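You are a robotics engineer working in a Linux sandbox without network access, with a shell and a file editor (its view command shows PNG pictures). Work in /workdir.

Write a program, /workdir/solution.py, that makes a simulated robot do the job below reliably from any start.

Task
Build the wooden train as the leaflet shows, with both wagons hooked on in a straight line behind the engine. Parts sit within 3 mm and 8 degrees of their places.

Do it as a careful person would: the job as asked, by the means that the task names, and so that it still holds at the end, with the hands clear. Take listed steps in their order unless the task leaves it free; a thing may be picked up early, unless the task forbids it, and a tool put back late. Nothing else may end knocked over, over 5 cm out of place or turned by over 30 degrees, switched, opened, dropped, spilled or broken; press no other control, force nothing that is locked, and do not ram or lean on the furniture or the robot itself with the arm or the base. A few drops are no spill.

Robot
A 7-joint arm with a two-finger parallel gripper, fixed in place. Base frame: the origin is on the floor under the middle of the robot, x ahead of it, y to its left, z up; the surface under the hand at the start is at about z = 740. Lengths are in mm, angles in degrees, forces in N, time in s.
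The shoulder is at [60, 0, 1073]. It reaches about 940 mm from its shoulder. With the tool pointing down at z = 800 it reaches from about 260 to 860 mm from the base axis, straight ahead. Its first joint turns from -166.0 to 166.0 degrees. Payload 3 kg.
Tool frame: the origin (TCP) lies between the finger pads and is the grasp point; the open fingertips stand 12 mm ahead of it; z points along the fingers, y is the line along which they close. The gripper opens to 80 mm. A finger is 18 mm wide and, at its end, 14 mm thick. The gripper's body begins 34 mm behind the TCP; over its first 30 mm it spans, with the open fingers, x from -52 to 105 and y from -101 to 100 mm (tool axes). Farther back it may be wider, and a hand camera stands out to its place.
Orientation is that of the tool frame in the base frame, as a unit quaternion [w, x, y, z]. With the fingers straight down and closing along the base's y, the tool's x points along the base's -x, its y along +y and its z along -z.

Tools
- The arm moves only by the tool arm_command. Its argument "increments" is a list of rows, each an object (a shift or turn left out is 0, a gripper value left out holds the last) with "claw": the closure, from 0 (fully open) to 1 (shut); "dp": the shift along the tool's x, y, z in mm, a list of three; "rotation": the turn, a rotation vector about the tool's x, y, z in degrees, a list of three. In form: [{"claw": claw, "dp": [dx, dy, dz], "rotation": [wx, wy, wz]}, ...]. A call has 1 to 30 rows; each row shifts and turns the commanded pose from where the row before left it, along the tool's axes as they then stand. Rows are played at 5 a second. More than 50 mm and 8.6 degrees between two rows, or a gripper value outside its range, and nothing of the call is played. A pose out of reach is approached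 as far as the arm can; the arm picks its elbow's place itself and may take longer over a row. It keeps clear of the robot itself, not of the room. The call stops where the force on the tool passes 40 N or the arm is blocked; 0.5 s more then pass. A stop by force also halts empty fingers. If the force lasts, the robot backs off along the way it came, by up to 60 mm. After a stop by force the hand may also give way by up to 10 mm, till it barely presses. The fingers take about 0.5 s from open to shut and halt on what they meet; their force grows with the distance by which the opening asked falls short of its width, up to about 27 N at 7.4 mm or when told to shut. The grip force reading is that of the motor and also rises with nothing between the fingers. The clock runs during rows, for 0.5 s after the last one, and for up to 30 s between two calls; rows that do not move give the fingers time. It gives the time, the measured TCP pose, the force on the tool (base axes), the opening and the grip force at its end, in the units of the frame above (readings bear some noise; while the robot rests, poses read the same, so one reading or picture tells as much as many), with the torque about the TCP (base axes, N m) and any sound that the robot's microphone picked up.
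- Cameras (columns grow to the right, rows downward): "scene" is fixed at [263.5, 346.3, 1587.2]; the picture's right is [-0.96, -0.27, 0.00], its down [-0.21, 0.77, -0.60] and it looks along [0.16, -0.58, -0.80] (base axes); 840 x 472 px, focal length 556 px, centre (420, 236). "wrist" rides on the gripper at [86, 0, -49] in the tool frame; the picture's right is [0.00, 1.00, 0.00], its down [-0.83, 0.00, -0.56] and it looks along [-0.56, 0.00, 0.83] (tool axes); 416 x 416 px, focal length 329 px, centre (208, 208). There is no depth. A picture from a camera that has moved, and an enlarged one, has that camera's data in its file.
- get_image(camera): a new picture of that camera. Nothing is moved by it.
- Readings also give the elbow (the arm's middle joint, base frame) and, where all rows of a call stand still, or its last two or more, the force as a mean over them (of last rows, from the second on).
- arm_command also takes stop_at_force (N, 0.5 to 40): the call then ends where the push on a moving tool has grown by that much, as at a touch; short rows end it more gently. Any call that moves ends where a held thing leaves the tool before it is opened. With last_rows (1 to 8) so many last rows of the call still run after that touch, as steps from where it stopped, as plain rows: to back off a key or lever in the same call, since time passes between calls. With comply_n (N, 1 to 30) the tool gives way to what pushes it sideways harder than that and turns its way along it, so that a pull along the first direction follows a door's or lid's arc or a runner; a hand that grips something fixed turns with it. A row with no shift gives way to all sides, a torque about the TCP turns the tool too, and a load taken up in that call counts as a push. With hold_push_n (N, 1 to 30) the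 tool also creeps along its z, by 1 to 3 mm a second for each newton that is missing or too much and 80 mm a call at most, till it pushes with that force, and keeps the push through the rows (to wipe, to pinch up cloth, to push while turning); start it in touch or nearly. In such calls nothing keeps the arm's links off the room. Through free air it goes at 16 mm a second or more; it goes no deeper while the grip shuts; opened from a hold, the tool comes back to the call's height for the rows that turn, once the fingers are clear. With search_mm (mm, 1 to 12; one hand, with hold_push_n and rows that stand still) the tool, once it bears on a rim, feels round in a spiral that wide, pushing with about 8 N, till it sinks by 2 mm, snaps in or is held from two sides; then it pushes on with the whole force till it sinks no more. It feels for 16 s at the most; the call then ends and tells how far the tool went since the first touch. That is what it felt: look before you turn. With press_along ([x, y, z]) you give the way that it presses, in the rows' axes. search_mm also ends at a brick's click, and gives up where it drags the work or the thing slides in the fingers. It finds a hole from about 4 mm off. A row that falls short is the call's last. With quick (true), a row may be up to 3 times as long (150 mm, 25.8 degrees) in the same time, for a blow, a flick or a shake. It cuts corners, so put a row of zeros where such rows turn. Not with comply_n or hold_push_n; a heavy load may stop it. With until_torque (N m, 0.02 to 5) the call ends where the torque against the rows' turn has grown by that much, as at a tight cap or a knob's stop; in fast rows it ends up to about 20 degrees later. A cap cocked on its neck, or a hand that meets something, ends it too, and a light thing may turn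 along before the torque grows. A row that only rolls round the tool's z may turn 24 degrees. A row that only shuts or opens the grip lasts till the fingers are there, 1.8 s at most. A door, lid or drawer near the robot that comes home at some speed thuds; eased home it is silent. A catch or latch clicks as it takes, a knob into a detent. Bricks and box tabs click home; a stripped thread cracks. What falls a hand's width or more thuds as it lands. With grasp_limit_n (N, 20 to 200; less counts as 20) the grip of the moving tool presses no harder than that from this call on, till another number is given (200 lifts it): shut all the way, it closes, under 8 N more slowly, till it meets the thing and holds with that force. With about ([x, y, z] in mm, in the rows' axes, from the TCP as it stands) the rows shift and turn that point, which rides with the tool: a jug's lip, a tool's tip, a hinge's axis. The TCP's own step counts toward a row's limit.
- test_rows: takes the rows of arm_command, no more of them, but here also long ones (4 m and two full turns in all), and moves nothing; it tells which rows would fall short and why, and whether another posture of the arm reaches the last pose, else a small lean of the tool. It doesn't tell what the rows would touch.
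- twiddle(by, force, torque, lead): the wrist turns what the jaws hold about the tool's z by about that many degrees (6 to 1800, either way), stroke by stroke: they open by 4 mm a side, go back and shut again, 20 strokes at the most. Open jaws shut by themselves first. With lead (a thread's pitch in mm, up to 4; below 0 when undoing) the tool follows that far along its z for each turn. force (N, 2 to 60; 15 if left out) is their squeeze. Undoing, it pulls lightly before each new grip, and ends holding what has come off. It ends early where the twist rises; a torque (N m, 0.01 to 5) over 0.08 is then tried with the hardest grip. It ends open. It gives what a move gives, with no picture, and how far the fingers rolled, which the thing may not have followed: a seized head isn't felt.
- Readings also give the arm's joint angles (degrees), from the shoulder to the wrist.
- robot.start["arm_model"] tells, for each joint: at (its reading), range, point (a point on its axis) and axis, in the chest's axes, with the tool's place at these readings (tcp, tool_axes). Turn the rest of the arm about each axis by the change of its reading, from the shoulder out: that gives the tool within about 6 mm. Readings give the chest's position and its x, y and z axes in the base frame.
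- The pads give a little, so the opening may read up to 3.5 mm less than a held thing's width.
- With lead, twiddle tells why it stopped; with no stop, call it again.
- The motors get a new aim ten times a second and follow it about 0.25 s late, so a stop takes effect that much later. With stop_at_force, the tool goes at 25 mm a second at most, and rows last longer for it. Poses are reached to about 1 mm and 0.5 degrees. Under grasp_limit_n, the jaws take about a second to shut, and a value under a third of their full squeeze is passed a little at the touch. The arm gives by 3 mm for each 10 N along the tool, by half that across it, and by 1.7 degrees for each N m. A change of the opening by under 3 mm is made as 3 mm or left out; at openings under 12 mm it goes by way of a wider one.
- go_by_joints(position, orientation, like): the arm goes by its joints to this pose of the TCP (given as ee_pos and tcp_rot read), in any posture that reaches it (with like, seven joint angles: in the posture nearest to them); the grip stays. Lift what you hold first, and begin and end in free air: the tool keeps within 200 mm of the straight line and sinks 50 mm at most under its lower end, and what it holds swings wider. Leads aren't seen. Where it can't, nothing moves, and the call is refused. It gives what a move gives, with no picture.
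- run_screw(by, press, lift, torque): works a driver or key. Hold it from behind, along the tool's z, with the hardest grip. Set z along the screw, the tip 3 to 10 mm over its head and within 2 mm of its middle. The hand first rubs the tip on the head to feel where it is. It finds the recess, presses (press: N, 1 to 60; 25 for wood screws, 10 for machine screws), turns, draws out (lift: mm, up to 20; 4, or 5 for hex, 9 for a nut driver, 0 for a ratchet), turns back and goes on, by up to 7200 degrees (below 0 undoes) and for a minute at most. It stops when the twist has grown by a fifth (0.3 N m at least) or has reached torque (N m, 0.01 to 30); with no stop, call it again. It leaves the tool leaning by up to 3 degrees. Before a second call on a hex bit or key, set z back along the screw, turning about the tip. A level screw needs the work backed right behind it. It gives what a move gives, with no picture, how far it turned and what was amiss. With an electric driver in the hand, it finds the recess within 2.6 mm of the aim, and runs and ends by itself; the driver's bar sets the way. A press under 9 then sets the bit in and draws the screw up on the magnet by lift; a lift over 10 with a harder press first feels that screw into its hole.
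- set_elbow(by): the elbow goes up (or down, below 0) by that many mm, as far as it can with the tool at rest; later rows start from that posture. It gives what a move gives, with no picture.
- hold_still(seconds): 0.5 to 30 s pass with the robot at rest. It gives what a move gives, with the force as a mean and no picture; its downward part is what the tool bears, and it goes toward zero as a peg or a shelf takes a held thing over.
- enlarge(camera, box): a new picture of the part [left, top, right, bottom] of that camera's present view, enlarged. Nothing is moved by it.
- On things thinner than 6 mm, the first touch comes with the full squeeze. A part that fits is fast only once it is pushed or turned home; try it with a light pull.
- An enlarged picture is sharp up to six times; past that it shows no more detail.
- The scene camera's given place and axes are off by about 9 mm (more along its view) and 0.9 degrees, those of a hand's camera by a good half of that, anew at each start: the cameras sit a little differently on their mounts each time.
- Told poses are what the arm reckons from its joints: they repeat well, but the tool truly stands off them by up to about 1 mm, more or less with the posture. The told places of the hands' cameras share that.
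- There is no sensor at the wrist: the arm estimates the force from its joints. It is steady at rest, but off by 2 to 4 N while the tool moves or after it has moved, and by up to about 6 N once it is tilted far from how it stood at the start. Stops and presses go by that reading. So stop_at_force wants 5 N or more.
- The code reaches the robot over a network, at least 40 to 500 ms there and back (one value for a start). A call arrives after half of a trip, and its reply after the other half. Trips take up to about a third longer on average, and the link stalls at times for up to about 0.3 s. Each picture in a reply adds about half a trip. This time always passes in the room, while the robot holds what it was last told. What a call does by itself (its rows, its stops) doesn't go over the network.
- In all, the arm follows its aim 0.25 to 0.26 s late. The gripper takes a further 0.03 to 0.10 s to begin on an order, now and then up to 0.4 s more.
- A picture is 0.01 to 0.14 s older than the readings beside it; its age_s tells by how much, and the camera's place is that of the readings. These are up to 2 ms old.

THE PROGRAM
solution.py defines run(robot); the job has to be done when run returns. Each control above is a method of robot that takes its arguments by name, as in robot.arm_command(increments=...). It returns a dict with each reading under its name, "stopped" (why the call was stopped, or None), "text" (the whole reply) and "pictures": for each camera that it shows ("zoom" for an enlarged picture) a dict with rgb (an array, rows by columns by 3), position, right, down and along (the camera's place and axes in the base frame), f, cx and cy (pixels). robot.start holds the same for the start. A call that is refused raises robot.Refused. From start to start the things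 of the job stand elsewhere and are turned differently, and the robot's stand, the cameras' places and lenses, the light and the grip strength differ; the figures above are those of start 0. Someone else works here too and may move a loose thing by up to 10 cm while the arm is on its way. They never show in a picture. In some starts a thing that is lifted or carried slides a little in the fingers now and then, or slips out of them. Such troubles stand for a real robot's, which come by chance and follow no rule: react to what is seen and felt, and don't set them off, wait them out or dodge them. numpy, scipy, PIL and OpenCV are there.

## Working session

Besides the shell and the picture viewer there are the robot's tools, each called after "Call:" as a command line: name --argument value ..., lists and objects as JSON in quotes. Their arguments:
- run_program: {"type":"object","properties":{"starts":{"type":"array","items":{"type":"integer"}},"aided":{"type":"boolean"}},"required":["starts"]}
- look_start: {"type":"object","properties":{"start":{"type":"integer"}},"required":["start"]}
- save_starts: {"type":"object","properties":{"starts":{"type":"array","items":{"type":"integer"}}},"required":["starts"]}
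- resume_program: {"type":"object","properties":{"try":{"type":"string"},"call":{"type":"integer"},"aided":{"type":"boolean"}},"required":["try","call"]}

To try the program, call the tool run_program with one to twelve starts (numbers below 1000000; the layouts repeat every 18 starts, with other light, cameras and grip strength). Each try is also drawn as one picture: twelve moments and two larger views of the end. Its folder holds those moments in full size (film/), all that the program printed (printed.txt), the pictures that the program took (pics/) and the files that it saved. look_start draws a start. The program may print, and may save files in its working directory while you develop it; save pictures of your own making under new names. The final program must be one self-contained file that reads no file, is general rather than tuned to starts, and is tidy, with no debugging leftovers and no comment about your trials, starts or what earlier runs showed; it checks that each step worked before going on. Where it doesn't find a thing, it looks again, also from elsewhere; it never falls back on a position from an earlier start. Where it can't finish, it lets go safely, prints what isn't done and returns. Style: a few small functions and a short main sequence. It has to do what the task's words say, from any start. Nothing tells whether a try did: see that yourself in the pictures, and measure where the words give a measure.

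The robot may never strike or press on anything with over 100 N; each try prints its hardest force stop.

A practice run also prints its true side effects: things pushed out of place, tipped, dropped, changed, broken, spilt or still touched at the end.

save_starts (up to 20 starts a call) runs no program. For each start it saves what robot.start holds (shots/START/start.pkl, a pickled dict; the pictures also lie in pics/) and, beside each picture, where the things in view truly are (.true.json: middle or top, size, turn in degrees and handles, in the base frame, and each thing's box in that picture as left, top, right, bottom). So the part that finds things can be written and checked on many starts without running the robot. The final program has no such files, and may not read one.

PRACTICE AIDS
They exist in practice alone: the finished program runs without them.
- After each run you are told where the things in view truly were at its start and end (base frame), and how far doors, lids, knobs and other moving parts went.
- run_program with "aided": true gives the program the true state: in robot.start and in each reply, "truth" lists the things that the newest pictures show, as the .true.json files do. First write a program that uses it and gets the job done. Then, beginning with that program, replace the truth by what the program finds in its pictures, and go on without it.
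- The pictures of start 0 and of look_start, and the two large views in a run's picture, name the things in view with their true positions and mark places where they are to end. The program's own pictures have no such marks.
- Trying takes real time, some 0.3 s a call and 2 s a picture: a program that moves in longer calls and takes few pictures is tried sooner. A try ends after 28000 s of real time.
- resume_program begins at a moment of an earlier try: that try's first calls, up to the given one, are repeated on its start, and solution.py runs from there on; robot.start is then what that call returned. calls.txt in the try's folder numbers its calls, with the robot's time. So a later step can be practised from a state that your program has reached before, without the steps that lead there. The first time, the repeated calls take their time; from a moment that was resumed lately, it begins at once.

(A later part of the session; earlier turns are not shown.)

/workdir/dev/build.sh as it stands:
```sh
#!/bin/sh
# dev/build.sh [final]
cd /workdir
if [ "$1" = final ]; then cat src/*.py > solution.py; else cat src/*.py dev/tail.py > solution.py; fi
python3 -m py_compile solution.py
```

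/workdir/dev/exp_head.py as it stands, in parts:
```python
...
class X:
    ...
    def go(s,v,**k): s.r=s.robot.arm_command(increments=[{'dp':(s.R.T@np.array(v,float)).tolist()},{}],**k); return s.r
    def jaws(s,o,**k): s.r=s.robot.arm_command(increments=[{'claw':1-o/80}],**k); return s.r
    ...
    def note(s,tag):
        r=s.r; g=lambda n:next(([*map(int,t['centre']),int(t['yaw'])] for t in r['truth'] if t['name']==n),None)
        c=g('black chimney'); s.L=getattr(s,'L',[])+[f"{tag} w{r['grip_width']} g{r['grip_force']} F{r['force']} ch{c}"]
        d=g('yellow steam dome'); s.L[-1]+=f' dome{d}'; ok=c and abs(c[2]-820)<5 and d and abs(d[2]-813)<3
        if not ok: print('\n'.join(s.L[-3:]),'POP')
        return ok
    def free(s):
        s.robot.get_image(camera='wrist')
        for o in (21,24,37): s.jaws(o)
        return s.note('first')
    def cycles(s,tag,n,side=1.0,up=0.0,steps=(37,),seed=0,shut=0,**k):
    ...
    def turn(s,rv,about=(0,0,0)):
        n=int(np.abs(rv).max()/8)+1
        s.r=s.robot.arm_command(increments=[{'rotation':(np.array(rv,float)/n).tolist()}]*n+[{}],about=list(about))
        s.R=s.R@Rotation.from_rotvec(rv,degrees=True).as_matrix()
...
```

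Call:
resume_program --try "runs/016_start9" --call 127 --aided true

```text
start 9: the program ran to its end; ended at 234 s after 10 calls; force stops 0; side effects: none; picture: runs/039_start9/film.png
truly, at the start (base frame, mm): toy engine middle [665.0, -37.0, 787.0], turned -112.0 degrees; red boiler block middle [449.0, 18.0, 760.0], turned -151.0 degrees; black chimney middle [830.0, -59.0, 762.0], turned -171.0 degrees; yellow steam dome middle [610.0, 115.0, 757.0], turned -82.0 degrees; yellow cab block middle [790.0, -115.0, 762.0], turned -77.0 degrees; black cab roof middle [519.0, -88.0, 748.0], turned -85.0 degrees; goods wagon middle [685.0, -471.0, 788.0], turned -92.0 degrees; orange long block middle [478.0, -389.0, 751.0], turned -2.0 degrees; white round block middle [675.0, -193.0, 751.0], turned 177.0 degrees; teal long block middle [784.0, 23.0, 751.0], turned 150.0 degrees; yellow round block middle [515.0, -487.0, 751.0], turned 140.0 degrees; green plank middle [508.0, 123.0, 746.0], turned 19.0 degrees; milk wagon middle [601.0, -513.0, 767.0], turned -96.0 degrees; toy milk churn middle [774.0, -172.0, 763.0], turned -71.0 degrees; toy milk churn middle [442.0, -180.0, 763.0], turned -147.0 degrees; toy milk churn middle [425.0, -481.0, 763.0], turned 5.0 degrees
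truly, at the end (base frame, mm): toy engine middle [666.0, -36.0, 787.0], turned -112.0 degrees; red boiler block middle [678.0, -5.0, 790.0], turned -112.0 degrees; black chimney middle [778.0, 185.0, 763.0], turned 180.0 degrees; yellow steam dome middle [671.0, -22.0, 813.0], turned -98.0 degrees; yellow cab block middle [659.0, -57.0, 792.0], turned -112.0 degrees; black cab roof middle [658.0, -57.0, 821.0], turned -112.0 degrees; goods wagon middle [685.0, -471.0, 788.0], turned -92.0 degrees; orange long block middle [478.0, -389.0, 751.0], turned -2.0 degrees; white round block middle [675.0, -193.0, 751.0], turned 177.0 degrees; teal long block middle [784.0, 23.0, 751.0], turned 150.0 degrees; yellow round block middle [515.0, -487.0, 751.0], turned 140.0 degrees; green plank middle [508.0, 123.0, 746.0], turned 19.0 degrees; milk wagon middle [601.0, -513.0, 767.0], turned -96.0 degrees; toy milk churn middle [774.0, -172.0, 763.0], turned -71.0 degrees; toy milk churn middle [442.0, -180.0, 763.0], turned -147.0 degrees; toy milk churn middle [425.0, -481.0, 763.0], turned 5.0 degrees
0 [-0.1, -0.6, 12.6] [775, 180, 777, 178] [671, -22, 813, -98]
[777]
```

```bash
cd /workdir; for n in 027 029 031 032 033 036 037; do d=$(ls -d runs/${n}_*); echo "== $d"; sed -n '/^def run/,$p' $d/solution.py | cut -c1-190; tail -n 4 $d/printed.txt | cut -c1-150; done
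```

```text
== runs/027_start9
def run(robot):
    x=X(robot)
    if not x.free(): return
    print(x.r['ee_pos'])
    x.jaws(45); x.go((0,0,12)); x.turn((0,0,90)); print(x.r['ee_pos'],x.r['joint angles'])
    if not x.cycles('along',20): return
    x.turn((0,0,-90))
    if not x.cycles('high across',20): return
[686.2, 11.4, 844.7] [6.8, 31.5, -6.3, 109.8, 7.5, 39.5, 17.6]
shut w22.4 g39.9 F[0.3, 4.0, -0.1] ch[688, 11, 819, -125]
[0.4 0.1 0. ] w22.4 g39.6 F[0.2, 4.0, -0.1] ch[688, 11, 819, -125]
along 11 w37.3 g0.0 F[0.4, 3.6, -0.5] ch[583, -9, 785, 53] POP
== runs/029_start9
def run(robot):
    x=X(robot)
    if not x.free(): return
    y=x.R[:,1]; lat=np.array([0.93,-0.37,0]); p0=np.array(x.r['ee_pos'])
    x.go(1.3*lat)
    for off in range(4):
        out=[]
        for i in range(10):
            a=x.pic(); x.jaws(0); x.note('shut'); b=x.pic(); out.append(x.dshift(a,b))
            x.jaws(37)
            if not x.note(f'{off} {i}'): print(((x.r['ee_pos']-p0)@lat).round(2),out); return
        print(((x.r['ee_pos']-p0)@lat).round(2),out[:2],out[-1])
        if off>0: x.go(0.5*lat)
1.12 [[0.03, -0.17], [0.1, -0.38]] [-0.03, -0.01]
1.28 [[0.02, 0.0], [0.0, -0.01]] [0.05, -0.17]
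1.32 [[-0.01, -0.03], [-0.0, -0.01]] [-0.05, -0.0]
2.12 [[0.02, -0.07], [0.03, 0.14]] [0.04, -0.06]
== runs/031_start9
def run(robot):
    x=X(robot)
    if not x.free(): return
    x.go(0.7*np.array([0.93,-0.37,0]))
    x.turn((3,0,0),about=(0,0,30))
    if not x.cycles('tilt3',20): return
    x.turn((-6,0,0),about=(0,0,30))
    if not x.cycles('tilt-3',20,seed=2): return
shut w23.4 g40.5 F[-1.9, 2.5, -0.2] ch[685, 12, 818, -117] dome[672, -19, 813, -97]
[-1.   0.6  0. ] w23.4 g40.5 F[-0.8, 2.2, -0.3] ch[684, 13, 818, -117] dome[672, -18, 813, -96]
tilt3 1 w37.6 g0.0 F[-1.0, 2.3, -0.3] ch[420, -116, 769, 94] dome[548, -47, 761, -144] POP
== runs/032_start9
def run(robot):
    x=X(robot); x.go((0,0,15)); rng=np.random.default_rng(0)
    P=lambda:np.array(x.r['ee_pos'])
    def step(v,rest=0): x.r=robot.arm_command(increments=[{'dp':(x.R.T@np.array(v,float)).tolist()}]+[{}]*rest)
    for ax in (0,1):
        p=P(); o=[]
        for s in [1]*6+[-1]*12+[1]*6:
            step(np.eye(3)[ax]*0.3*s); o.append(round(float((P()-p)[ax]),1))
        print(ax,o)
    for gain in (1.0,0.7):
      for k in range(6):
        d=np.r_[rng.uniform(-1,1,2),0]; tgt=P()+d; o=[]
        for i in range(5):
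            step((tgt-P())*(1 if i==0 else gain)); o.append((P()-tgt).round(1).tolist())
        print(gain,d[:2].round(1),' '.join(f'{a:.1f},{b:.1f}' for a,b,c in o),o[-1][2])
0.7 [0.7 0.1] -0.6,0.0 0.8,-0.1 0.1,0.3 0.1,0.1 0.1,0.1 -0.2
0.7 [-0.4 -0.2] -0.1,-0.8 -0.3,0.8 -0.1,-0.6 0.3,0.2 0.3,0.1 0.2
0.7 [-0.9 -0.8] -0.2,0.7 -0.9,-0.2 0.5,0.1 0.5,0.1 -1.0,-0.0 0.8
0.7 [0.3 0.3] -0.2,-0.3 0.3,0.4 0.3,0.3 -0.1,-0.5 0.3,0.5 -0.1
== runs/033_start9
def run(robot):
    robot.start=robot.arm_command(increments=[{'dp':[0,0,-15]},{}]) if False else robot.start
    class R: pass
    r=R(); r.start=robot.arm_command(increments=[{'dp':[0,0,-15]},{}]); r.arm_command=robot.arm_command
    a=Arm(r); rng=np.random.default_rng(0); p=np.array([0,0,30.]); P=lambda:apply(a.tool,p)
    for k in range(16):
        if k==8: a.move(a.aim@pose((40,100,-30),(0,30,50)),rest=2)
        a.move(shift(*rng.uniform(-3,3,3))@a.aim,rest=1)
        d=np.r_[rng.uniform(-1,1,2),0]; tgt=P()+d; o=[]
        for i in range(3):
            a.nudge(p,(tgt-P())[:2]); o.append((P()-tgt).round(2).tolist())
        print(d[:2].round(1),' '.join(f'{a:.2f},{b:.2f}' for a,b,c in o),o[-1][2])
[ 0.2 -0.4] -0.16,0.60 0.50,-0.13 0.55,-0.13 -0.01
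[-0.3 -0.8] -0.33,0.19 -0.33,0.29 0.54,-0.54 -0.52
[ 0.9 -0. ] -0.91,-0.10 0.49,0.30 0.49,0.30 0.0
[ 0.9 -0.1] 0.20,-0.82 -0.30,1.08 0.10,-0.82 -0.2
== runs/036_start9
def run(robot):
    x=X(robot); L=[]
    def shot(tag): L.append((tag,robot.get_image(camera='wrist')['pictures']['wrist'],x.r['force'],x.r['grip_width']))
    shot(0); cmd=0
    for s in [1]*5+[-1]*10+[1]*5:
        x.r=robot.arm_command(increments=[{'dp':[0,0.75*s,0]}]); cmd+=0.75*s; shot(cmd)
    for s in [1]*3+[-1]*3:
        x.r=robot.arm_command(increments=[{'dp':[0,0,1.0*s]}]); cmd+=s; shot(100+cmd)
    pickle.dump(L,open('L.pkl','wb'))
== runs/037_start9
def run(robot):
    x=X(robot)
    if not x.free(): return
    y=x.R[:,1]; rng=np.random.default_rng(1)
    def P():
        p=robot.get_image(camera='wrist')['pictures']['wrist']; C=np.c_[p['right'],p['down'],p['along']]
        return (np.array(p['position'])+C@np.array([0,27,140.]))[:2]
    def step(v): x.r=robot.arm_command(increments=[{'dp':(x.R.T@np.r_[v,0]).tolist()}])
    home=P(); o=[]
    for i in range(24):
        x.jaws(0); u=y[:2]*(-1)**i
        step(home+1.8*u-P()+0.8*u); p=P(); h=p-0.8*u; n=0
        while np.linalg.norm(p-h)>0.45 and n<8:
            step((h-p)*(1.5 if n==0 else 0.8)); p=P(); n+=1; d=np.linalg.norm(p-h)
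            if d>0.8: h=p+(h-p)*0.8/d
        x.jaws(37); o.append(f'{n}:{np.linalg.norm(p-h):.1f}')
        if not x.note(f'{i}'): break
    print(o)
first w36.6 g0.1 F[-0.6, 4.1, 1.1] ch[688, 11, 818, -116] dome[672, -19, 813, -96]
0 w37.6 g0.0 F[0.2, 4.3, 0.8] ch[793, 179, 770, 40] dome[665, -29, 813, -157] POP
['1:0.4']
```

```bash
cd /workdir
cat dev/exp_head.py - > solution.py <<'EOF'
def run(robot):
    x=X(robot)
    if not x.free(): return
    x.go(1.0*np.array([0.93,-0.37,0]))
    x.turn((9,0,0),about=(0,0,30)); x.note('t'); print(x.L[-1],x.r['ee_pos'])
    if not x.cycles('tilt9',25): return
    x.turn((-18,0,0),about=(0,0,30))
    if not x.cycles('tilt-9',25,seed=2): return
EOF
```

```text
(no output)
```

Call:
resume_program --try "runs/016_start9" --call 127 --aided true

```text
start 9: the program ran to its end; ended at 240 s after 14 calls; force stops 0; side effects: none; picture: runs/040_start9/film.png
truly, at the start (base frame, mm): toy engine middle [665.0, -37.0, 787.0], turned -112.0 degrees; red boiler block middle [449.0, 18.0, 760.0], turned -151.0 degrees; black chimney middle [830.0, -59.0, 762.0], turned -171.0 degrees; yellow steam dome middle [610.0, 115.0, 757.0], turned -82.0 degrees; yellow cab block middle [790.0, -115.0, 762.0], turned -77.0 degrees; black cab roof middle [519.0, -88.0, 748.0], turned -85.0 degrees; goods wagon middle [685.0, -471.0, 788.0], turned -92.0 degrees; orange long block middle [478.0, -389.0, 751.0], turned -2.0 degrees; white round block middle [675.0, -193.0, 751.0], turned 177.0 degrees; teal long block middle [784.0, 23.0, 751.0], turned 150.0 degrees; yellow round block middle [515.0, -487.0, 751.0], turned 140.0 degrees; green plank middle [508.0, 123.0, 746.0], turned 19.0 degrees; milk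 wagon middle [601.0, -513.0, 767.0], turned -96.0 degrees; toy milk churn middle [774.0, -172.0, 763.0], turned -71.0 degrees; toy milk churn middle [442.0, -180.0, 763.0], turned -147.0 degrees; toy milk churn middle [425.0, -481.0, 763.0], turned 5.0 degrees
truly, at the end (base frame, mm): toy engine middle [670.0, -23.0, 787.0], turned -113.0 degrees; red boiler block middle [683.0, 9.0, 790.0], turned -113.0 degrees; yellow steam dome middle [522.0, 15.0, 751.0], turned 92.0 degrees; yellow cab block middle [662.0, -43.0, 792.0], turned -113.0 degrees; black cab roof middle [660.0, -43.0, 821.0], turned -112.0 degrees; goods wagon middle [685.0, -471.0, 788.0], turned -92.0 degrees; orange long block middle [478.0, -389.0, 751.0], turned -2.0 degrees; white round block middle [675.0, -193.0, 751.0], turned 177.0 degrees; teal long block middle [784.0, 23.0, 751.0], turned 150.0 degrees; yellow round block middle [515.0, -487.0, 751.0], turned 140.0 degrees; green plank middle [508.0, 123.0, 746.0], turned 19.0 degrees; milk wagon middle [601.0, -513.0, 767.0], turned -96.0 degrees; toy milk churn middle [774.0, -172.0, 763.0], turned -71.0 degrees; toy milk churn middle [442.0, -180.0, 763.0], turned -147.0 degrees; toy milk churn middle [425.0, -481.0, 763.0], turned 5.0 degrees; orange tail lamp middle [811.0, -341.0, 757.0], turned 120.0 degrees
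t w36.6 g0.0 F[0.1, 4.6, -0.9] ch[687, 11, 818, -117] dome[672, -19, 813, -96] [682.3, 12.2, 832.1]
[ 0.3 -0.5  0. ] w23.4 g39.3 F[0.3, 4.1, -0.6] ch[684, 12, 818, -118] dome[672, -19, 813, -96]
tilt9 0 w37.6 g0.0 F[0.1, 4.5, -1.0] ch[684, 12, 818, -118] dome[672, -19, 813, -96]
shut w23.4 g40.5 F[0.6, 3.9, -0.4] ch[684, 11, 819, -120] dome[522, 6, 755, -138] POP
tilt9 0 w37.6 g0.0 F[0.1, 4.5, -1.0] ch[684, 12, 818, -118] dome[672, -19, 813, -96]
shut w23.4 g40.5 F[0.6, 3.9, -0.4] ch[684, 11, 819, -120] dome[522, 6, 755, -138]
[-1.   0.6  0. ] w23.4 g40.1 F[1.1, 3.3, -0.4] ch[683, 12, 819, -120] dome[522, 15, 751, 92] POP
shut w23.4 g40.5 F[0.6, 3.9, -0.4] ch[684, 11, 819, -120] dome[522, 6, 755, -138]
[-1.   0.6  0. ] w23.4 g40.1 F[1.1, 3.3, -0.4] ch[683, 12, 819, -120] dome[522, 15, 751, 92]
tilt9 1 w37.3 g0.0 F[0.8, 3.4, -0.7] ch[778, 296, 763, -50] dome[522, 15, 751, 92] POP
```

```bash
cd /workdir
cat dev/exp_head.py - > solution.py <<'EOF'
def run(robot):
    x=X(robot); robot.get_image(camera='wrist'); x.jaws(36); x.go((0,0,30)); x.jaws(56)
    g=lambda n:next(([*map(int,t['centre']),int(t['yaw'])] for t in x.r['truth'] if t['name']==n),None)
    robot.get_image(camera='scene')
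    b=g('red boiler block'); a=np.radians(b[3]); f=-np.array([np.cos(a),np.sin(a),0]); lat=np.array([f[1],-f[0],0])
    print(b,g('yellow steam dome'),x.r['ee_pos'],x.R.round(2).tolist())
    p=np.array([b[0],b[1],x.r['ee_pos'][2]])+22*f; x.go(p-x.r['ee_pos'])
    for _ in range(3): x.go((0,0,(798-x.r['ee_pos'][2])/(3-_)))
    robot.get_image(camera='wrist')
    rng=np.random.default_rng(0); last=None
    for i in range(40):
        x.jaws(0); v=lat*rng.uniform(-1,1)+f*rng.uniform(-.5,.5)+(0,0,0 if i<12 else 1 if i<24 else 3)
        x.go(v); x.jaws(54); s=(g('red boiler block'),g('yellow steam dome')); x.go(-v)
        if not last or not s[1] or np.abs(np.subtract(s,last)).max()>2: print(i,v.round(1),s,last)
        last=s
        if not s[1] or abs(s[1][2]-813)>2: break
    print('end',i)
EOF
```

```text
(no output)
```

Call:
resume_program --try "runs/016_start9" --call 106 --aided true

```text
start 9: the program ran to its end; ended at 216 s after 23 calls; force stops 1, the hardest at 40 N; side effects: ft boiler is still touched; picture: runs/041_start9/film.png
truly, at the start (base frame, mm): toy engine middle [665.0, -37.0, 787.0], turned -112.0 degrees; red boiler block middle [449.0, 18.0, 760.0], turned -151.0 degrees; black chimney middle [830.0, -59.0, 762.0], turned -171.0 degrees; yellow steam dome middle [610.0, 115.0, 757.0], turned -82.0 degrees; yellow cab block middle [790.0, -115.0, 762.0], turned -77.0 degrees; black cab roof middle [519.0, -88.0, 748.0], turned -85.0 degrees; goods wagon middle [685.0, -471.0, 788.0], turned -92.0 degrees; orange long block middle [478.0, -389.0, 751.0], turned -2.0 degrees; white round block middle [675.0, -193.0, 751.0], turned 177.0 degrees; teal long block middle [784.0, 23.0, 751.0], turned 150.0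 degrees; yellow round block middle [515.0, -487.0, 751.0], turned 140.0 degrees; green plank middle [508.0, 123.0, 746.0], turned 19.0 degrees; milk wagon middle [601.0, -513.0, 767.0], turned -96.0 degrees; toy milk churn middle [774.0, -172.0, 763.0], turned -71.0 degrees; toy milk churn middle [442.0, -180.0, 763.0], turned -147.0 degrees; toy milk churn middle [425.0, -481.0, 763.0], turned 5.0 degrees
truly, at the end (base frame, mm): toy engine middle [664.0, -45.0, 787.0], turned -108.0 degrees; red boiler block middle [675.0, -14.0, 791.0], turned -111.0 degrees; black chimney middle [830.0, -59.0, 762.0], turned -171.0 degrees; yellow steam dome middle [647.0, -15.0, 790.0], turned 69.0 degrees; yellow cab block middle [657.0, -67.0, 792.0], turned -108.0 degrees; black cab roof middle [752.0, -136.0, 761.0], turned 162.0 degrees; goods wagon middle [685.0, -471.0, 788.0], turned -92.0 degrees; orange long block middle [478.0, -389.0, 751.0], turned -2.0 degrees; white round block middle [675.0, -193.0, 751.0], turned 177.0 degrees; teal long block middle [784.0, 23.0, 751.0], turned 150.0 degrees; yellow round block middle [515.0, -487.0, 751.0], turned 140.0 degrees; green plank middle [508.0, 123.0, 746.0], turned 19.0 degrees; milk wagon middle [601.0, -513.0, 767.0], turned -96.0 degrees; toy milk churn middle [792.0, -214.0, 753.0], turned 42.0 degrees; toy milk churn middle [442.0, -180.0, 763.0], turned -147.0 degrees; toy milk churn middle [425.0, -481.0, 763.0], turned 5.0 degrees
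[679, -4, 790, -112] [674, -20, 813, -90] [673.3, -19.6, 852.4] [[-0.38, -0.92, 0.0], [-0.92, 0.38, -0.0], [0.0, -0.0, -1.0]]
0 [ 0.2 -0.3  0. ] ([679, -4, 790, -112], [674, -20, 813, -90]) None
2 [0.7 0.1 0. ] ([678, -14, 790, -110], [651, -16, 789, 70]) ([678, -4, 790, -112], [673, -20, 813, -90])
end 2
```

```bash
cd /workdir; grep -n "MOVE\|jaws\|lowered" runs/016_start9/log.txt | cut -c1-150 | head -24; tail -n 12 runs/041_start9/calls.txt
```

```text
26:[34 t57] MOVE 0 boiler seat cost 21 grip [0.0, 0.0, 26.0] 44 from [3.0, 390.0, 766.0, 26.0, -11.0, -5.0] to [-0.0, 618.0, 796.0, 69.0, -4.0, -11.0]
27:[35 t70]   jaws 57 57.1 0.1
33:[41 t84]   jaws 0 42.9 39.5
44:[49 t96]   lowered True boiler [0.5, -1.0, -0.2, 0.1, -0.3, -0.0]
45:[50 t98]   jaws 57 56.8 0.0
49:[52 t100] MOVE 1 cab seat cost 4 grip [0.0, 0.0, 36.0] 50 from [-9.0, 740.0, 776.0, 110.0, 0.0, -0.0] to [-5.0, 600.0, 805.0, 73.0, 0.0, 0.0]
50:[53 t102]   jaws 63 62.7 0.0
56:[60 t114]   jaws 0 50.2 40.6
67:[68 t127]   lowered True cab [0.3, -1.0, -0.1, -0.1, -0.1, -0.2]
68:[69 t129]   jaws 63 63.0 0.1
72:[71 t132] MOVE 2 roof seat cost 11 grip [0.0, 0.0, 14.0] 42 from [-11.0, 467.0, 754.0, 16.0, 0.0, -0.0] to [-5.0, 600.0, 828.0, -17.0, -0.0, -0.0]
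73:[72 t134]   jaws 55 55.1 0.0
79:[79 t146]   jaws 0 41.2 39.5
90:[87 t158]   lowered True roof [0.1, -0.9, -0.0, -0.1, 0.0, -0.2]
91:[88 t159]   jaws 55 55.1 0.1
95:[90 t161] MOVE 3 dome seat cost 34 grip [0.0, 0.0, 26.0] 22 from [12.0, 563.0, 766.0, 64.0, 0.0, -0.0] to [-2.0, 614.0, 821.0, 70.0, 0.0, 0.0]
96:[91 t163]   jaws 35 35.3 0.0
102:[98 t177]   jaws 0 20.8 40.0
113:[106 t189]   lowered True dome [0.9, -0.1, 0.6, -0.1, 0.1, -0.1]
114:[107 t191]   jaws 35 34.6 0.0
118:[109 t192] MOVE 4 chimney seat cost 8 grip [0.0, 0.0, 37.0] 24 from [-4.0, 775.0, 777.0, 21.0, 0.0, 0.0] to [1.0, 626.0, 833.0, 67.0, 0.0, 0.0]
119:[110 t195]   jaws 37 38.0 0.1
127:[119 t208]   jaws 0 23.8 40.4
138:[127 t222]   lowered True chimney [0.9, -0.8, -0.6, -0.2, -0.0, -0.3]
118 202.0 s arm_command
119 203.2 s arm_command
120 204.4 s arm_command
121 205.6 s arm_command
122 207.3 s arm_command
123 208.5 s arm_command
124 209.7 s arm_command
125 210.9 s arm_command
126 212.7 s arm_command
127 213.9 s arm_command
128 215.3 s arm_command
129 216.3 s arm_command
```

```bash
cd /workdir; cat dev/exp_head.py - > solution.py <<'EOF'
def run(robot):
    x=X(robot); robot.get_image(camera='wrist')
    g=lambda n:next(([*map(int,t['centre']),int(t['yaw'])] for t in x.r['truth'] if t['name']==n),None)
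    a=np.radians(-112); f=-np.array([np.cos(a),np.sin(a),0]); lat=np.array([f[1],-f[0],0])
    rng=np.random.default_rng(0); last=[None]; n=[0]
    def look(tag):
        s=(g('red boiler block'),g('toy engine'))
        if not s[0] or not s[1]: print(tag,s); raise SystemExit
        if last[0] is None or np.abs(np.subtract(s,last[0])).max()>2 or x.r.get('stopped'): print(tag,s,'was',last[0],x.r.get('stopped') or '',x.r['force']); n[0]+=1
        last[0]=s
    x.jaws(54); look('first')
    for i in range(50):
        x.jaws(0); look(f'{i} shut'); v=lat*rng.uniform(-1,1)+f*rng.uniform(-1,1)+(0,0,0 if i<30 else 1)
        x.go(v); look(f'{i} moved'); x.jaws(54); look(f'{i} open'); x.go(-v)
        if n[0]>6: break
    print('end',i)
EOF
```

```text
(no output)
```

Call:
resume_program --try "runs/016_start9" --call 49 --aided true

```text
start 9: the program ran to its end; ended at 365 s after 203 calls; force stops 0; side effects: none; picture: runs/042_start9/film.png
truly, at the start (base frame, mm): toy engine middle [665.0, -37.0, 787.0], turned -112.0 degrees; red boiler block middle [449.0, 18.0, 760.0], turned -151.0 degrees; black chimney middle [830.0, -59.0, 762.0], turned -171.0 degrees; yellow steam dome middle [610.0, 115.0, 757.0], turned -82.0 degrees; yellow cab block middle [790.0, -115.0, 762.0], turned -77.0 degrees; black cab roof middle [519.0, -88.0, 748.0], turned -85.0 degrees; goods wagon middle [685.0, -471.0, 788.0], turned -92.0 degrees; orange long block middle [478.0, -389.0, 751.0], turned -2.0 degrees; white round block middle [675.0, -193.0, 751.0], turned 177.0 degrees; teal long block middle [784.0, 23.0, 751.0], turned 150.0 degrees; yellow round block middle [515.0, -487.0, 751.0], turned 140.0 degrees; green plank middle [508.0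, 123.0, 746.0], turned 19.0 degrees; milk wagon middle [601.0, -513.0, 767.0], turned -96.0 degrees; toy milk churn middle [774.0, -172.0, 763.0], turned -71.0 degrees; toy milk churn middle [442.0, -180.0, 763.0], turned -147.0 degrees; toy milk churn middle [425.0, -481.0, 763.0], turned 5.0 degrees
truly, at the end (base frame, mm): toy engine middle [666.0, -34.0, 787.0], turned -112.0 degrees; red boiler block middle [679.0, -4.0, 790.0], turned -112.0 degrees; black chimney middle [830.0, -59.0, 762.0], turned -171.0 degrees; yellow steam dome middle [610.0, 115.0, 757.0], turned -82.0 degrees; yellow cab block middle [790.0, -115.0, 762.0], turned -77.0 degrees; black cab roof middle [519.0, -88.0, 748.0], turned -85.0 degrees; goods wagon middle [685.0, -471.0, 788.0], turned -92.0 degrees; orange long block middle [478.0, -389.0, 751.0], turned -2.0 degrees; white round block middle [675.0, -193.0, 751.0], turned 177.0 degrees; teal long block middle [784.0, 23.0, 751.0], turned 150.0 degrees; yellow round block middle [515.0, -487.0, 751.0], turned 140.0 degrees; green plank middle [508.0, 123.0, 746.0], turned 19.0 degrees; milk wagon middle [601.0, -513.0, 767.0], turned -96.0 degrees; toy milk churn middle [774.0, -172.0, 763.0], turned -71.0 degrees; toy milk churn middle [442.0, -180.0, 763.0], turned -147.0 degrees; toy milk churn middle [425.0, -481.0, 763.0], turned 5.0 degrees
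first ([678, -6, 790, -112], [666, -36, 787, -112]) was None  [-0.4, 2.2, 0.7]
end 49
```

```bash
cd /workdir; cat dev/exp_head.py - > solution.py <<'EOF'
def run(robot):
    x=X(robot); robot.get_image(camera='wrist'); x.jaws(56); x.go((0,0,30))
    g=lambda n:next(([*map(int,t['centre']),int(t['yaw'])] for t in x.r['truth'] if t['name']==n),None)
    a=np.radians(-112); f=-np.array([np.cos(a),np.sin(a),0]); lat=np.array([f[1],-f[0],0])
    x.turn((0,0,-90)); robot.get_image(camera='scene'); b=g('red boiler block')
    p=np.array([b[0],b[1],x.r['ee_pos'][2]])+22*f; x.go((p-x.r['ee_pos'])/2); x.go(p-x.r['ee_pos'])
    for _ in range(3): x.go((0,0,(798-x.r['ee_pos'][2])/(3-_)))
    robot.get_image(camera='wrist'); print(x.R.round(2).tolist())
    rng=np.random.default_rng(0); last=[None]; n=[0]
    def look(tag):
        s=(g('red boiler block'),g('black cab roof'))
        if not s[0] or not s[1]: print(tag,s); n[0]+=9; return
        if last[0] is None or np.abs(np.subtract(s,last[0])).max()>2 or x.r.get('stopped'): print(tag,s,'was',last[0],x.r.get('stopped') or '',x.r['force']); n[0]+=1
        last[0]=s
    look('first')
    for i in range(50):
        x.jaws(0); look(f'{i} shut'); v=lat*rng.uniform(-1,1)+f*rng.uniform(-1,1)+(0,0,0 if i<30 else 1)
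        x.go(v); look(f'{i} moved'); x.jaws(54); look(f'{i} open'); x.go(-v)
        if n[0]>4: break
    print('end',i)
EOF
```

```text
(no output)
```

Call:
resume_program --try "runs/016_start9" --call 87 --aided true

```text
start 9: the program ran to its end; ended at 439 s after 212 calls; force stops 0; side effects: none; picture: runs/043_start9/film.png
truly, at the start (base frame, mm): toy engine middle [665.0, -37.0, 787.0], turned -112.0 degrees; red boiler block middle [449.0, 18.0, 760.0], turned -151.0 degrees; black chimney middle [830.0, -59.0, 762.0], turned -171.0 degrees; yellow steam dome middle [610.0, 115.0, 757.0], turned -82.0 degrees; yellow cab block middle [790.0, -115.0, 762.0], turned -77.0 degrees; black cab roof middle [519.0, -88.0, 748.0], turned -85.0 degrees; goods wagon middle [685.0, -471.0, 788.0], turned -92.0 degrees; orange long block middle [478.0, -389.0, 751.0], turned -2.0 degrees; white round block middle [675.0, -193.0, 751.0], turned 177.0 degrees; teal long block middle [784.0, 23.0, 751.0], turned 150.0 degrees; yellow round block middle [515.0, -487.0, 751.0], turned 140.0 degrees; green plank middle [508.0, 123.0, 746.0], turned 19.0 degrees; milk wagon middle [601.0, -513.0, 767.0], turned -96.0 degrees; toy milk churn middle [774.0, -172.0, 763.0], turned -71.0 degrees; toy milk churn middle [442.0, -180.0, 763.0], turned -147.0 degrees; toy milk churn middle [425.0, -481.0, 763.0], turned 5.0 degrees
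truly, at the end (base frame, mm): toy engine middle [663.0, -42.0, 787.0], turned -113.0 degrees; red boiler block middle [677.0, -11.0, 790.0], turned -112.0 degrees; black chimney middle [830.0, -59.0, 762.0], turned -171.0 degrees; yellow steam dome middle [610.0, 115.0, 757.0], turned -82.0 degrees; yellow cab block middle [655.0, -63.0, 792.0], turned -113.0 degrees; black cab roof middle [655.0, -63.0, 821.0], turned -113.0 degrees; goods wagon middle [685.0, -471.0, 788.0], turned -92.0 degrees; orange long block middle [478.0, -389.0, 751.0], turned -2.0 degrees; white round block middle [675.0, -193.0, 751.0], turned 177.0 degrees; teal long block middle [784.0, 23.0, 751.0], turned 150.0 degrees; yellow round block middle [515.0, -487.0, 751.0], turned 140.0 degrees; green plank middle [508.0, 123.0, 746.0], turned 19.0 degrees; milk wagon middle [601.0, -513.0, 767.0], turned -96.0 degrees; toy milk churn middle [774.0, -172.0, 763.0], turned -71.0 degrees; toy milk churn middle [442.0, -180.0, 763.0], turned -147.0 degrees; toy milk churn middle [425.0, -481.0, 763.0], turned 5.0 degrees
[[-0.38, -0.92, 0.0], [-0.92, 0.38, 0.0], [0.0, 0.0, -1.0]]
first ([679, -5, 790, -112], [658, -57, 821, -112]) was None  [-1.6, 2.6, 1.9]
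end 49
```

```bash
cd /workdir; cat dev/t_play.py | cut -c1-200; sh dev/build.sh; python3 dev/t_play.py 2>&1 | cut -c1-170 | tail -30
```

```text
import sys; a=sys.argv[1:]; sys.argv=sys.argv[:1]
exec(open('/workdir/dev/show.py').read())
S=stored('016_start9'); e=S[51]; T=[t for t in e['things'] if t[0]=='engine'][0]; load=T[2]; T=T[1]
L=pickle.load(open(f'/workdir/runs/{a[0]}/L.pkl','rb')); ax=spin(z=heading(T)); R=(3,2,1.5,1,0.7,0.5)
cur={p:T@s for p,s in load}; ims=[]
for tag,pic,F,w in L:
    v=View(pic,e['D'],tint=e['tint']); tool=v.told@inv(e['mount']); H=(K['chimney'].shape,tool@S[50]['hold']); v.cover=[(fingers(24),tool),H]
    o=f'{tag:6.2f} dowel {apply(inv(T),H[1][:3,3]).round(1)}'
    for p,s in load:
        if p=='cab': continue
        others=[(K['engine'].shape,T)]+[(K[q].shape,cur[q]) for q,r in load if q!=p]
        sp=(1,1,0.3,5,1,0.1) if p=='dome' else (1,1,0.3,0.1,0.1,1)
        cur[p],su,h=fit(K[p].shape,cur[p],[v],others,sp,ax,R); c=K[p].shape.centre
        o+=f' {p} {(apply(inv(T)@cur[p],c)-apply(s,c)).round(1)}'+(f' {heading(inv(T)@cur[p]@inv(s)):.1f}' if p=='boiler' else '')
    print(o,F[2]); ims.append(v.image[180:,100:310,::-1].astype('u1'))
montage([cv2.resize(ims[i],None,fx=2,fy=2,interpolation=cv2.INTER_CUBIC) for i in (0,5,15,23)],4,'/workdir/dev/a.png')
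Traceback (most recent call last):
  File "/workdir/dev/t_play.py", line 4, in <module>
    L=pickle.load(open(f'/workdir/runs/{a[0]}/L.pkl','rb')); ax=spin(z=heading(T)); R=(3,2,1.5,1,0.7,0.5)
                                        ~^^^
IndexError: list index out of range
```

```bash
cd /workdir; python3 dev/t_play.py 036_start9 2>&1 | cut -c1-170 | tail -28
```

```text
  0.00 dowel [-37.4   0.6  55.9] boiler [-0.6  0.4  0.2] 0.8 roof [ 0.2 -0.1  0.1] dome [-0.3 -1.5  0.8] 0.8
  0.75 dowel [-37.7  -0.7  55.8] boiler [-0.7  0.6  0.1] 0.7 roof [ 0.1  0.1 -0. ] dome [-0.2 -1.3  1. ] 1.1
  1.50 dowel [-38.1  -1.6  55.6] boiler [-0.9 -0.1  0. ] 1.4 roof [-0.1  0.1 -0.2] dome [-0.3 -1.6  0.8] 1.0
  2.25 dowel [-37.5  -2.4  55.6] boiler [-1.2 -1.1 -0.2] 2.4 roof [ 0.4 -0.2 -0.2] dome [ 0.1 -2.4  0.8] -0.1
  3.00 dowel [-37.9  -3.2  56. ] boiler [-1.6 -1.2 -0. ] 2.8 roof [-0.  -0.1  0.2] dome [-0.3 -2.5  1.1] 0.6
  3.75 dowel [-38.   -3.1  56. ] boiler [-2.1 -1.1 -0. ] 2.8 roof [-0.1 -0.1  0.2] dome [-0.4 -2.4  1.1] -0.1
  3.00 dowel [-38.   -3.1  56. ] boiler [-2.1 -1.2 -0.1] 2.8 roof [-0.1 -0.1  0.2] dome [-0.4 -2.4  1.2] -0.1
  2.25 dowel [-37.6  -2.5  55.6] boiler [-1.4 -1.6 -0. ] 2.7 roof [ 0.  -0.3 -0.2] dome [-0.1 -2.7  0.9] -0.6
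  1.50 dowel [-37.4  -1.3  55.7] boiler [-1.3 -1.1 -0.1] 2.4 roof [ 0.1 -0.2 -0.1] dome [-0.1 -2.4  0.9] -0.7
  0.75 dowel [-37.4  -1.4  55.7] boiler [-1.  -1.1 -0.1] 2.5 roof [ 0.1 -0.3 -0.1] dome [-0.  -2.5  0.9] -0.7
  0.00 dowel [-37.   -0.3  55.8] boiler [-1.  -0.3 -0.1] 1.4 roof [ 0.3 -0.1  0. ] dome [ 0.3 -2.1  1. ] -0.8
 -0.75 dowel [-37.    0.6  55.9] boiler [-0.9  0.3 -0. ] 0.8 roof [0.2 0.1 0.1] dome [ 0.2 -1.6  1.1] -0.8
 -1.50 dowel [-37.7   1.8  55.6] boiler [-0.9  1.3 -0.1] -0.1 roof [-0.3  0.2 -0.2] dome [-0.2 -0.9  0.9] -0.6
 -2.25 dowel [-37.5   2.4  55.8] boiler [-1.2  1.8 -0. ] -0.6 roof [-0.4  0.3 -0. ] dome [-0.4 -0.5  0.9] 0.0
 -3.00 dowel [-37.4   3.6  55.9] boiler [-1.2  2.9  0. ] -1.1 roof [-0.4  0.7  0. ] dome [-0.3  0.3  1. ] -0.7
 -3.75 dowel [-37.4   3.7  55.9] boiler [-1.3  2.9  0. ] -1.2 roof [-0.4  0.7  0. ] dome [-0.2  0.3  1. ] -0.5
 -3.00 dowel [-37.4   3.7  55.9] boiler [-1.3  2.9  0.1] -1.2 roof [-0.4  0.7  0.1] dome [-0.2  0.3  1. ] -0.6
 -2.25 dowel [-37.4   2.5  55.8] boiler [-1.1  2.7 -0. ] -1.1 roof [-0.3  0.5 -0. ] dome [-0.1  0.2  0.9] -0.8
 -1.50 dowel [-37.8   1.5  55.9] boiler [-1.3  2.3  0. ] -0.8 roof [-0.4  0.4  0.1] dome [-0.3 -0.   1. ] -0.7
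 -0.75 dowel [-37.7   1.5  55.9] boiler [-1.1  2.3  0.1] -0.8 roof [-0.4  0.4  0.1] dome [-0.3 -0.   1. ] -0.5
  0.00 dowel [-37.1   0.2  55.8] boiler [-1.1  1.5 -0. ] 0.6 roof [-0.5  0.3 -0.1] dome [ 0.  -0.5  0.9] -0.3
101.00 dowel [-37.1   0.2  55.8] boiler [-1.1  1.5 -0.1] 0.7 roof [-0.4  0.4 -0.1] dome [ 0.1 -0.5  0.9] 2.1
102.00 dowel [-37.1   0.2  55.8] boiler [-1.1  1.4 -0.1] 0.7 roof [-0.4  0.3 -0. ] dome [ 0.  -0.5  1. ] 4.2
103.00 dowel [-37.    0.5  55.9] boiler [-1.   1.7 -0. ] 0.7 roof [-0.3  0.5  0.1] dome [ 0.2 -0.3  1.1] 5.5
102.00 dowel [-37.2   0.6  55.8] boiler [-0.9  1.8 -0. ] 0.7 roof [-0.4  0.6 -0. ] dome [ 0.1 -0.2  1. ] 4.3
101.00 dowel [-37.2   0.4  55.8] boiler [-1.2  1.7 -0.1] 0.7 roof [-0.4  0.6  0. ] dome [ 0.  -0.2  1. ] 2.1
100.00 dowel [-37.2   0.4  55.9] boiler [-1.3  1.7 -0. ] 0.7 roof [-0.3  0.6  0. ] dome [ 0.1 -0.2  1.1] 0.3
```

View /workdir/dev/a.png

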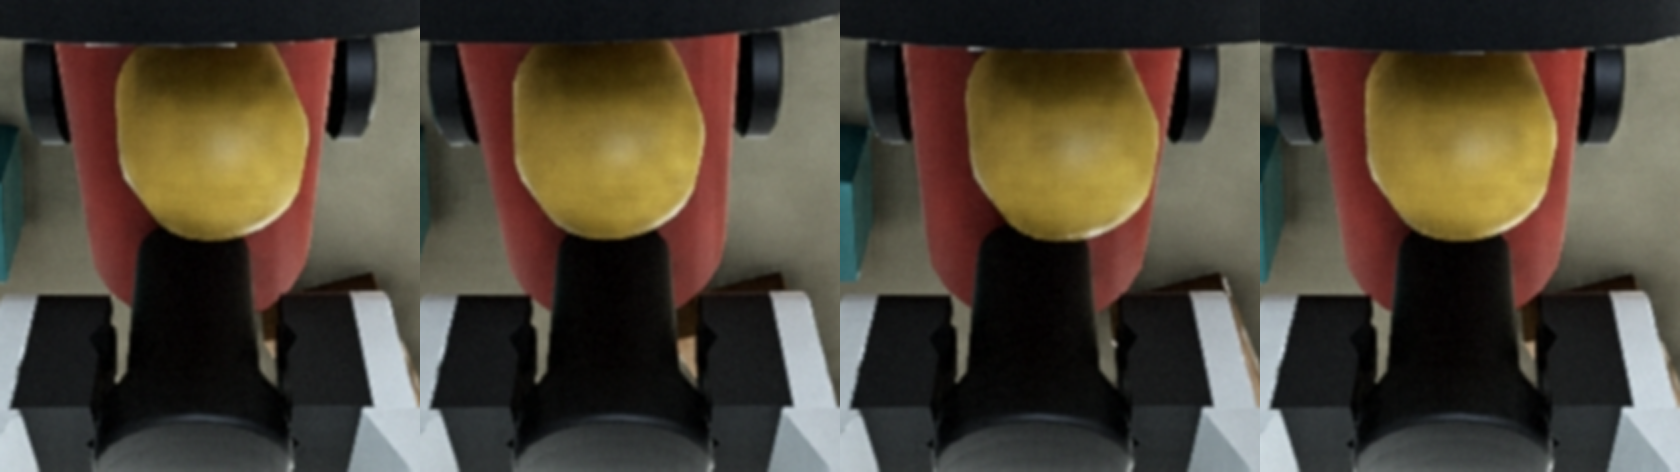

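```bash
cd /workdir
cat >> dev/exp_head.py <<'EOF'
    def P(s):
        p=s.robot.get_image(camera='wrist')['pictures']['wrist']; C=np.c_[p['right'],p['down'],p['along']]
        return np.array(p['position'])+C@np.array([0,27,140.])
    def step(s,v): s.r=s.robot.arm_command(increments=[{'dp':(s.R.T@np.array(v,float)).tolist()}])
    def servo(s,h,tol=0.3,ztol=0.4,n=14):
        for k in range(n):
            e=h-s.P()
            if np.linalg.norm(e[:2])<tol and abs(e[2])<ztol: break
            s.step(e*(1 if k==0 else 0.7))
        return k,(-e).round(1).tolist()
LAT=np.array([0.93,-0.37,0]); FWD=np.array([0.37,0.93,0])
EOF
cat dev/exp_head.py - > solution.py <<'EOF'
def run(robot):
    x=X(robot)
    if not x.free(): return
    home=x.P()-0.8*LAT; o=[]
    for i in range(24):
        a=x.servo(home,0.4,0.6); z0=x.P()[2]; x.jaws(0)
        b=x.servo(np.r_[home[:2],z0+(0.8 if i<14 else 2)]); x.jaws(37); o.append(f'{b[0]}:{b[1]}')
        if not x.note(f'{i}'): break
    print(len(o),' '.join(o[-6:]))
EOF
```

```text
(no output)
```

Call:
resume_program --try "runs/016_start9" --call 127 --aided true

```text
start 9: the program ran to its end; ended at 267 s after 56 calls; force stops 0; side effects: none; picture: runs/044_start9/film.png
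truly, at the start (base frame, mm): toy engine middle [665.0, -37.0, 787.0], turned -112.0 degrees; red boiler block middle [449.0, 18.0, 760.0], turned -151.0 degrees; black chimney middle [830.0, -59.0, 762.0], turned -171.0 degrees; yellow steam dome middle [610.0, 115.0, 757.0], turned -82.0 degrees; yellow cab block middle [790.0, -115.0, 762.0], turned -77.0 degrees; black cab roof middle [519.0, -88.0, 748.0], turned -85.0 degrees; goods wagon middle [685.0, -471.0, 788.0], turned -92.0 degrees; orange long block middle [478.0, -389.0, 751.0], turned -2.0 degrees; white round block middle [675.0, -193.0, 751.0], turned 177.0 degrees; teal long block middle [784.0, 23.0, 751.0], turned 150.0 degrees; yellow round block middle [515.0, -487.0, 751.0], turned 140.0 degrees; green plank middle [508.0, 123.0, 746.0], turned 19.0 degrees; milk wagon middle [601.0, -513.0, 767.0], turned -96.0 degrees; toy milk churn middle [774.0, -172.0, 763.0], turned -71.0 degrees; toy milk churn middle [442.0, -180.0, 763.0], turned -147.0 degrees; toy milk churn middle [425.0, -481.0, 763.0], turned 5.0 degrees
truly, at the end (base frame, mm): toy engine middle [673.0, -19.0, 787.0], turned -113.0 degrees; red boiler block middle [687.0, 13.0, 790.0], turned -113.0 degrees; black chimney middle [736.0, -212.0, 764.0], turned -147.0 degrees; yellow steam dome middle [680.0, -3.0, 813.0], turned -121.0 degrees; yellow cab block middle [665.0, -39.0, 792.0], turned -113.0 degrees; black cab roof middle [664.0, -40.0, 821.0], turned -114.0 degrees; goods wagon middle [685.0, -471.0, 788.0], turned -92.0 degrees; orange long block middle [478.0, -389.0, 751.0], turned -2.0 degrees; white round block middle [675.0, -194.0, 751.0], turned 175.0 degrees; teal long block middle [784.0,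 23.0, 751.0], turned 150.0 degrees; yellow round block middle [515.0, -487.0, 751.0], turned 140.0 degrees; green plank middle [508.0, 123.0, 746.0], turned 19.0 degrees; milk wagon middle [601.0, -513.0, 767.0], turned -96.0 degrees; toy milk churn middle [774.0, -172.0, 763.0], turned -71.0 degrees; toy milk churn middle [442.0, -180.0, 763.0], turned -147.0 degrees; toy milk churn middle [425.0, -481.0, 763.0], turned 5.0 degrees
1 w36.6 g0.0 F[-2.2, 3.7, 0.3] ch[685, 11, 818, -117] dome[673, -20, 813, -97]
2 w37.6 g0.0 F[-2.2, 4.4, -0.2] ch[685, 11, 818, -117] dome[674, -20, 813, -97]
3 w37.6 g0.1 F[-0.9, 4.1, 1.2] ch[709, -177, 806, 116] dome[680, -2, 813, -119] POP
4 4:[0.1, -0.1, -0.2] 1:[0.0, -0.3, 0.2] 1:[-0.1, 0.2, 0.2] 3:[-0.2, 0.1, -0.2]
```

```bash
cd /workdir
cat dev/exp_head.py - > solution.py <<'EOF'
def run(robot):
    x=X(robot)
    if not x.free(): return
    home=x.P()-0.8*LAT; o=[]
    for i in range(24):
        a=x.servo(home,0.4,0.6); z0=x.P()[2]; x.jaws(0)
        b=x.servo(np.r_[home[:2],z0+1.2],0.3,0.6); f0=np.array(x.r['force'])
        x.go((0,0,-2.6-b[1][2])); e=(x.P()-np.r_[home[:2],z0]).round(1).tolist(); F=(x.r['force']-f0).round(1).tolist()
        x.jaws(37); o.append(f'{e}F{F}')
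        if not x.note(f'{i}'): break
    print(len(o),' '.join(o[-5:]))
EOF
```

```text
(no output)
```

Call:
resume_program --try "runs/016_start9" --call 127 --aided true

```text
start 9: the program ran to its end; ended at 309 s after 109 calls; force stops 0; side effects: none; picture: runs/045_start9/film.png
truly, at the start (base frame, mm): toy engine middle [665.0, -37.0, 787.0], turned -112.0 degrees; red boiler block middle [449.0, 18.0, 760.0], turned -151.0 degrees; black chimney middle [830.0, -59.0, 762.0], turned -171.0 degrees; yellow steam dome middle [610.0, 115.0, 757.0], turned -82.0 degrees; yellow cab block middle [790.0, -115.0, 762.0], turned -77.0 degrees; black cab roof middle [519.0, -88.0, 748.0], turned -85.0 degrees; goods wagon middle [685.0, -471.0, 788.0], turned -92.0 degrees; orange long block middle [478.0, -389.0, 751.0], turned -2.0 degrees; white round block middle [675.0, -193.0, 751.0], turned 177.0 degrees; teal long block middle [784.0, 23.0, 751.0], turned 150.0 degrees; yellow round block middle [515.0, -487.0, 751.0], turned 140.0 degrees; green plank middle [508.0, 123.0, 746.0], turned 19.0 degrees; milk wagon middle [601.0, -513.0, 767.0], turned -96.0 degrees; toy milk churn middle [774.0, -172.0, 763.0], turned -71.0 degrees; toy milk churn middle [442.0, -180.0, 763.0], turned -147.0 degrees; toy milk churn middle [425.0, -481.0, 763.0], turned 5.0 degrees
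truly, at the end (base frame, mm): toy engine middle [666.0, -36.0, 787.0], turned -111.0 degrees; red boiler block middle [678.0, -5.0, 790.0], turned -111.0 degrees; black chimney middle [609.0, 77.0, 767.0], turned -110.0 degrees; yellow steam dome middle [673.0, -21.0, 813.0], turned -96.0 degrees; yellow cab block middle [658.0, -57.0, 792.0], turned -109.0 degrees; black cab roof middle [658.0, -57.0, 821.0], turned -109.0 degrees; goods wagon middle [685.0, -471.0, 788.0], turned -92.0 degrees; orange long block middle [478.0, -389.0, 751.0], turned -2.0 degrees; white round block middle [675.0, -193.0, 751.0], turned 177.0 degrees; teal long block middle [784.0, 23.0, 751.0], turned 150.0 degrees; yellow round block middle [515.0, -487.0, 751.0], turned 140.0 degrees; green plank middle [508.0, 123.0, 746.0], turned 19.0 degrees; milk wagon middle [601.0, -513.0, 767.0], turned -96.0 degrees; toy milk churn middle [774.0, -172.0, 763.0], turned -71.0 degrees; toy milk churn middle [442.0, -180.0, 763.0], turned -147.0 degrees; toy milk churn middle [425.0, -481.0, 763.0], turned 5.0 degrees
4 w37.6 g0.1 F[-2.1, 3.0, 0.6] ch[686, 12, 818, -118] dome[673, -19, 813, -98]
5 w37.3 g0.1 F[-1.3, 4.7, -0.8] ch[687, 12, 818, -118] dome[673, -19, 813, -98]
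6 w37.3 g0.0 F[-1.1, 4.4, 0.8] ch[640, 35, 795, -121] dome[673, -21, 813, -96] POP
7 [0.1, -0.3, -0.2]F[0.1, -0.5, 3.9] [0.9, 0.4, 0.1]F[1.2, -0.5, 4.8] [0.1, -0.3, 0.0]F[-0.6, -0.9, 3.2] [0.4, -0.2, 0.3]F[-1.4, 1.2, 5.2] [0.1, 0.2, 0.1]F[-0.7, -0.1, 4.6]
```

```bash
cd /workdir
cat dev/exp_head.py - > solution.py <<'EOF'
def run(robot):
    x=X(robot)
    if not x.free(): return
    home=x.P()-0.8*LAT; rng=np.random.default_rng(5); o=[]
    for i in range(24):
        x.servo(home,0.5,0.6,4); x.jaws(0); v=np.r_[rng.uniform(-.6,.6,2),-0.6]; x.go(v)
        x.jaws(24.8); w=x.r['grip_width']
        if not x.note(f'{i} narrow {v.round(1)}'): break
        u=LAT*(-1)**i*3.2
        x.r=robot.arm_command(increments=[{'dp':(x.R.T@u/14).tolist()}]*14)
        if not x.note(f'{i} leant'): break
        c=x.L[-1].split('ch')[1][:9]
        x.jaws(28); 
        if not x.note(f'{i} 28'): break
        x.jaws(37); o.append(f"{w}{c}{x.L[-1].split('ch')[1][:9]}")
        if not x.note(f'{i} open'): break
        x.go(-u-v)
    print(i,' '.join(o[-4:]))
EOF
```

```text
(no output)
```

Call:
resume_program --try "runs/016_start9" --call 127 --aided true

```text
start 9: the program ran to its end; ended at 251 s after 22 calls; force stops 0; side effects: none; picture: runs/046_start9/film.png
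truly, at the start (base frame, mm): toy engine middle [665.0, -37.0, 787.0], turned -112.0 degrees; red boiler block middle [449.0, 18.0, 760.0], turned -151.0 degrees; black chimney middle [830.0, -59.0, 762.0], turned -171.0 degrees; yellow steam dome middle [610.0, 115.0, 757.0], turned -82.0 degrees; yellow cab block middle [790.0, -115.0, 762.0], turned -77.0 degrees; black cab roof middle [519.0, -88.0, 748.0], turned -85.0 degrees; goods wagon middle [685.0, -471.0, 788.0], turned -92.0 degrees; orange long block middle [478.0, -389.0, 751.0], turned -2.0 degrees; white round block middle [675.0, -193.0, 751.0], turned 177.0 degrees; teal long block middle [784.0, 23.0, 751.0], turned 150.0 degrees; yellow round block middle [515.0, -487.0, 751.0], turned 140.0 degrees; green plank middle [508.0, 123.0, 746.0], turned 19.0 degrees; milk wagon middle [601.0, -513.0, 767.0], turned -96.0 degrees; toy milk churn middle [774.0, -172.0, 763.0], turned -71.0 degrees; toy milk churn middle [442.0, -180.0, 763.0], turned -147.0 degrees; toy milk churn middle [425.0, -481.0, 763.0], turned 5.0 degrees
truly, at the end (base frame, mm): toy engine middle [667.0, -36.0, 787.0], turned -112.0 degrees; red boiler block middle [679.0, -5.0, 790.0], turned -111.0 degrees; black chimney middle [712.0, 90.0, 764.0], turned 109.0 degrees; yellow steam dome middle [421.0, 121.0, 766.0], turned 97.0 degrees; yellow cab block middle [659.0, -56.0, 792.0], turned -112.0 degrees; black cab roof middle [658.0, -57.0, 821.0], turned -112.0 degrees; goods wagon middle [685.0, -471.0, 788.0], turned -92.0 degrees; orange long block middle [478.0, -389.0, 751.0], turned -2.0 degrees; white round block middle [675.0, -193.0, 751.0], turned 177.0 degrees; teal long block middle [784.0, 23.0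, 751.0], turned 150.0 degrees; yellow round block middle [515.0, -487.0, 751.0], turned 140.0 degrees; green plank middle [508.0, 123.0, 746.0], turned 19.0 degrees; milk wagon middle [601.0, -513.0, 767.0], turned -96.0 degrees; toy milk churn middle [774.0, -172.0, 763.0], turned -71.0 degrees; toy milk churn middle [442.0, -180.0, 763.0], turned -147.0 degrees; toy milk churn middle [425.0, -481.0, 763.0], turned 5.0 degrees
1 narrow [ 0.  -0.3 -0.6] w24.8 g0.0 F[1.0, 3.3, -0.6] ch[686, 12, 818, -117] dome[673, -19, 813, -97]
1 leant w24.8 g0.1 F[0.3, 2.5, -0.9] ch[685, 12, 818, -118] dome[673, -19, 813, -97]
1 28 w27.7 g0.1 F[0.1, 2.6, -0.8] ch[727, 97, 759, 131] dome[484, 90, 771, 49] POP
1 24.8[687, 11,[687, 11,
```

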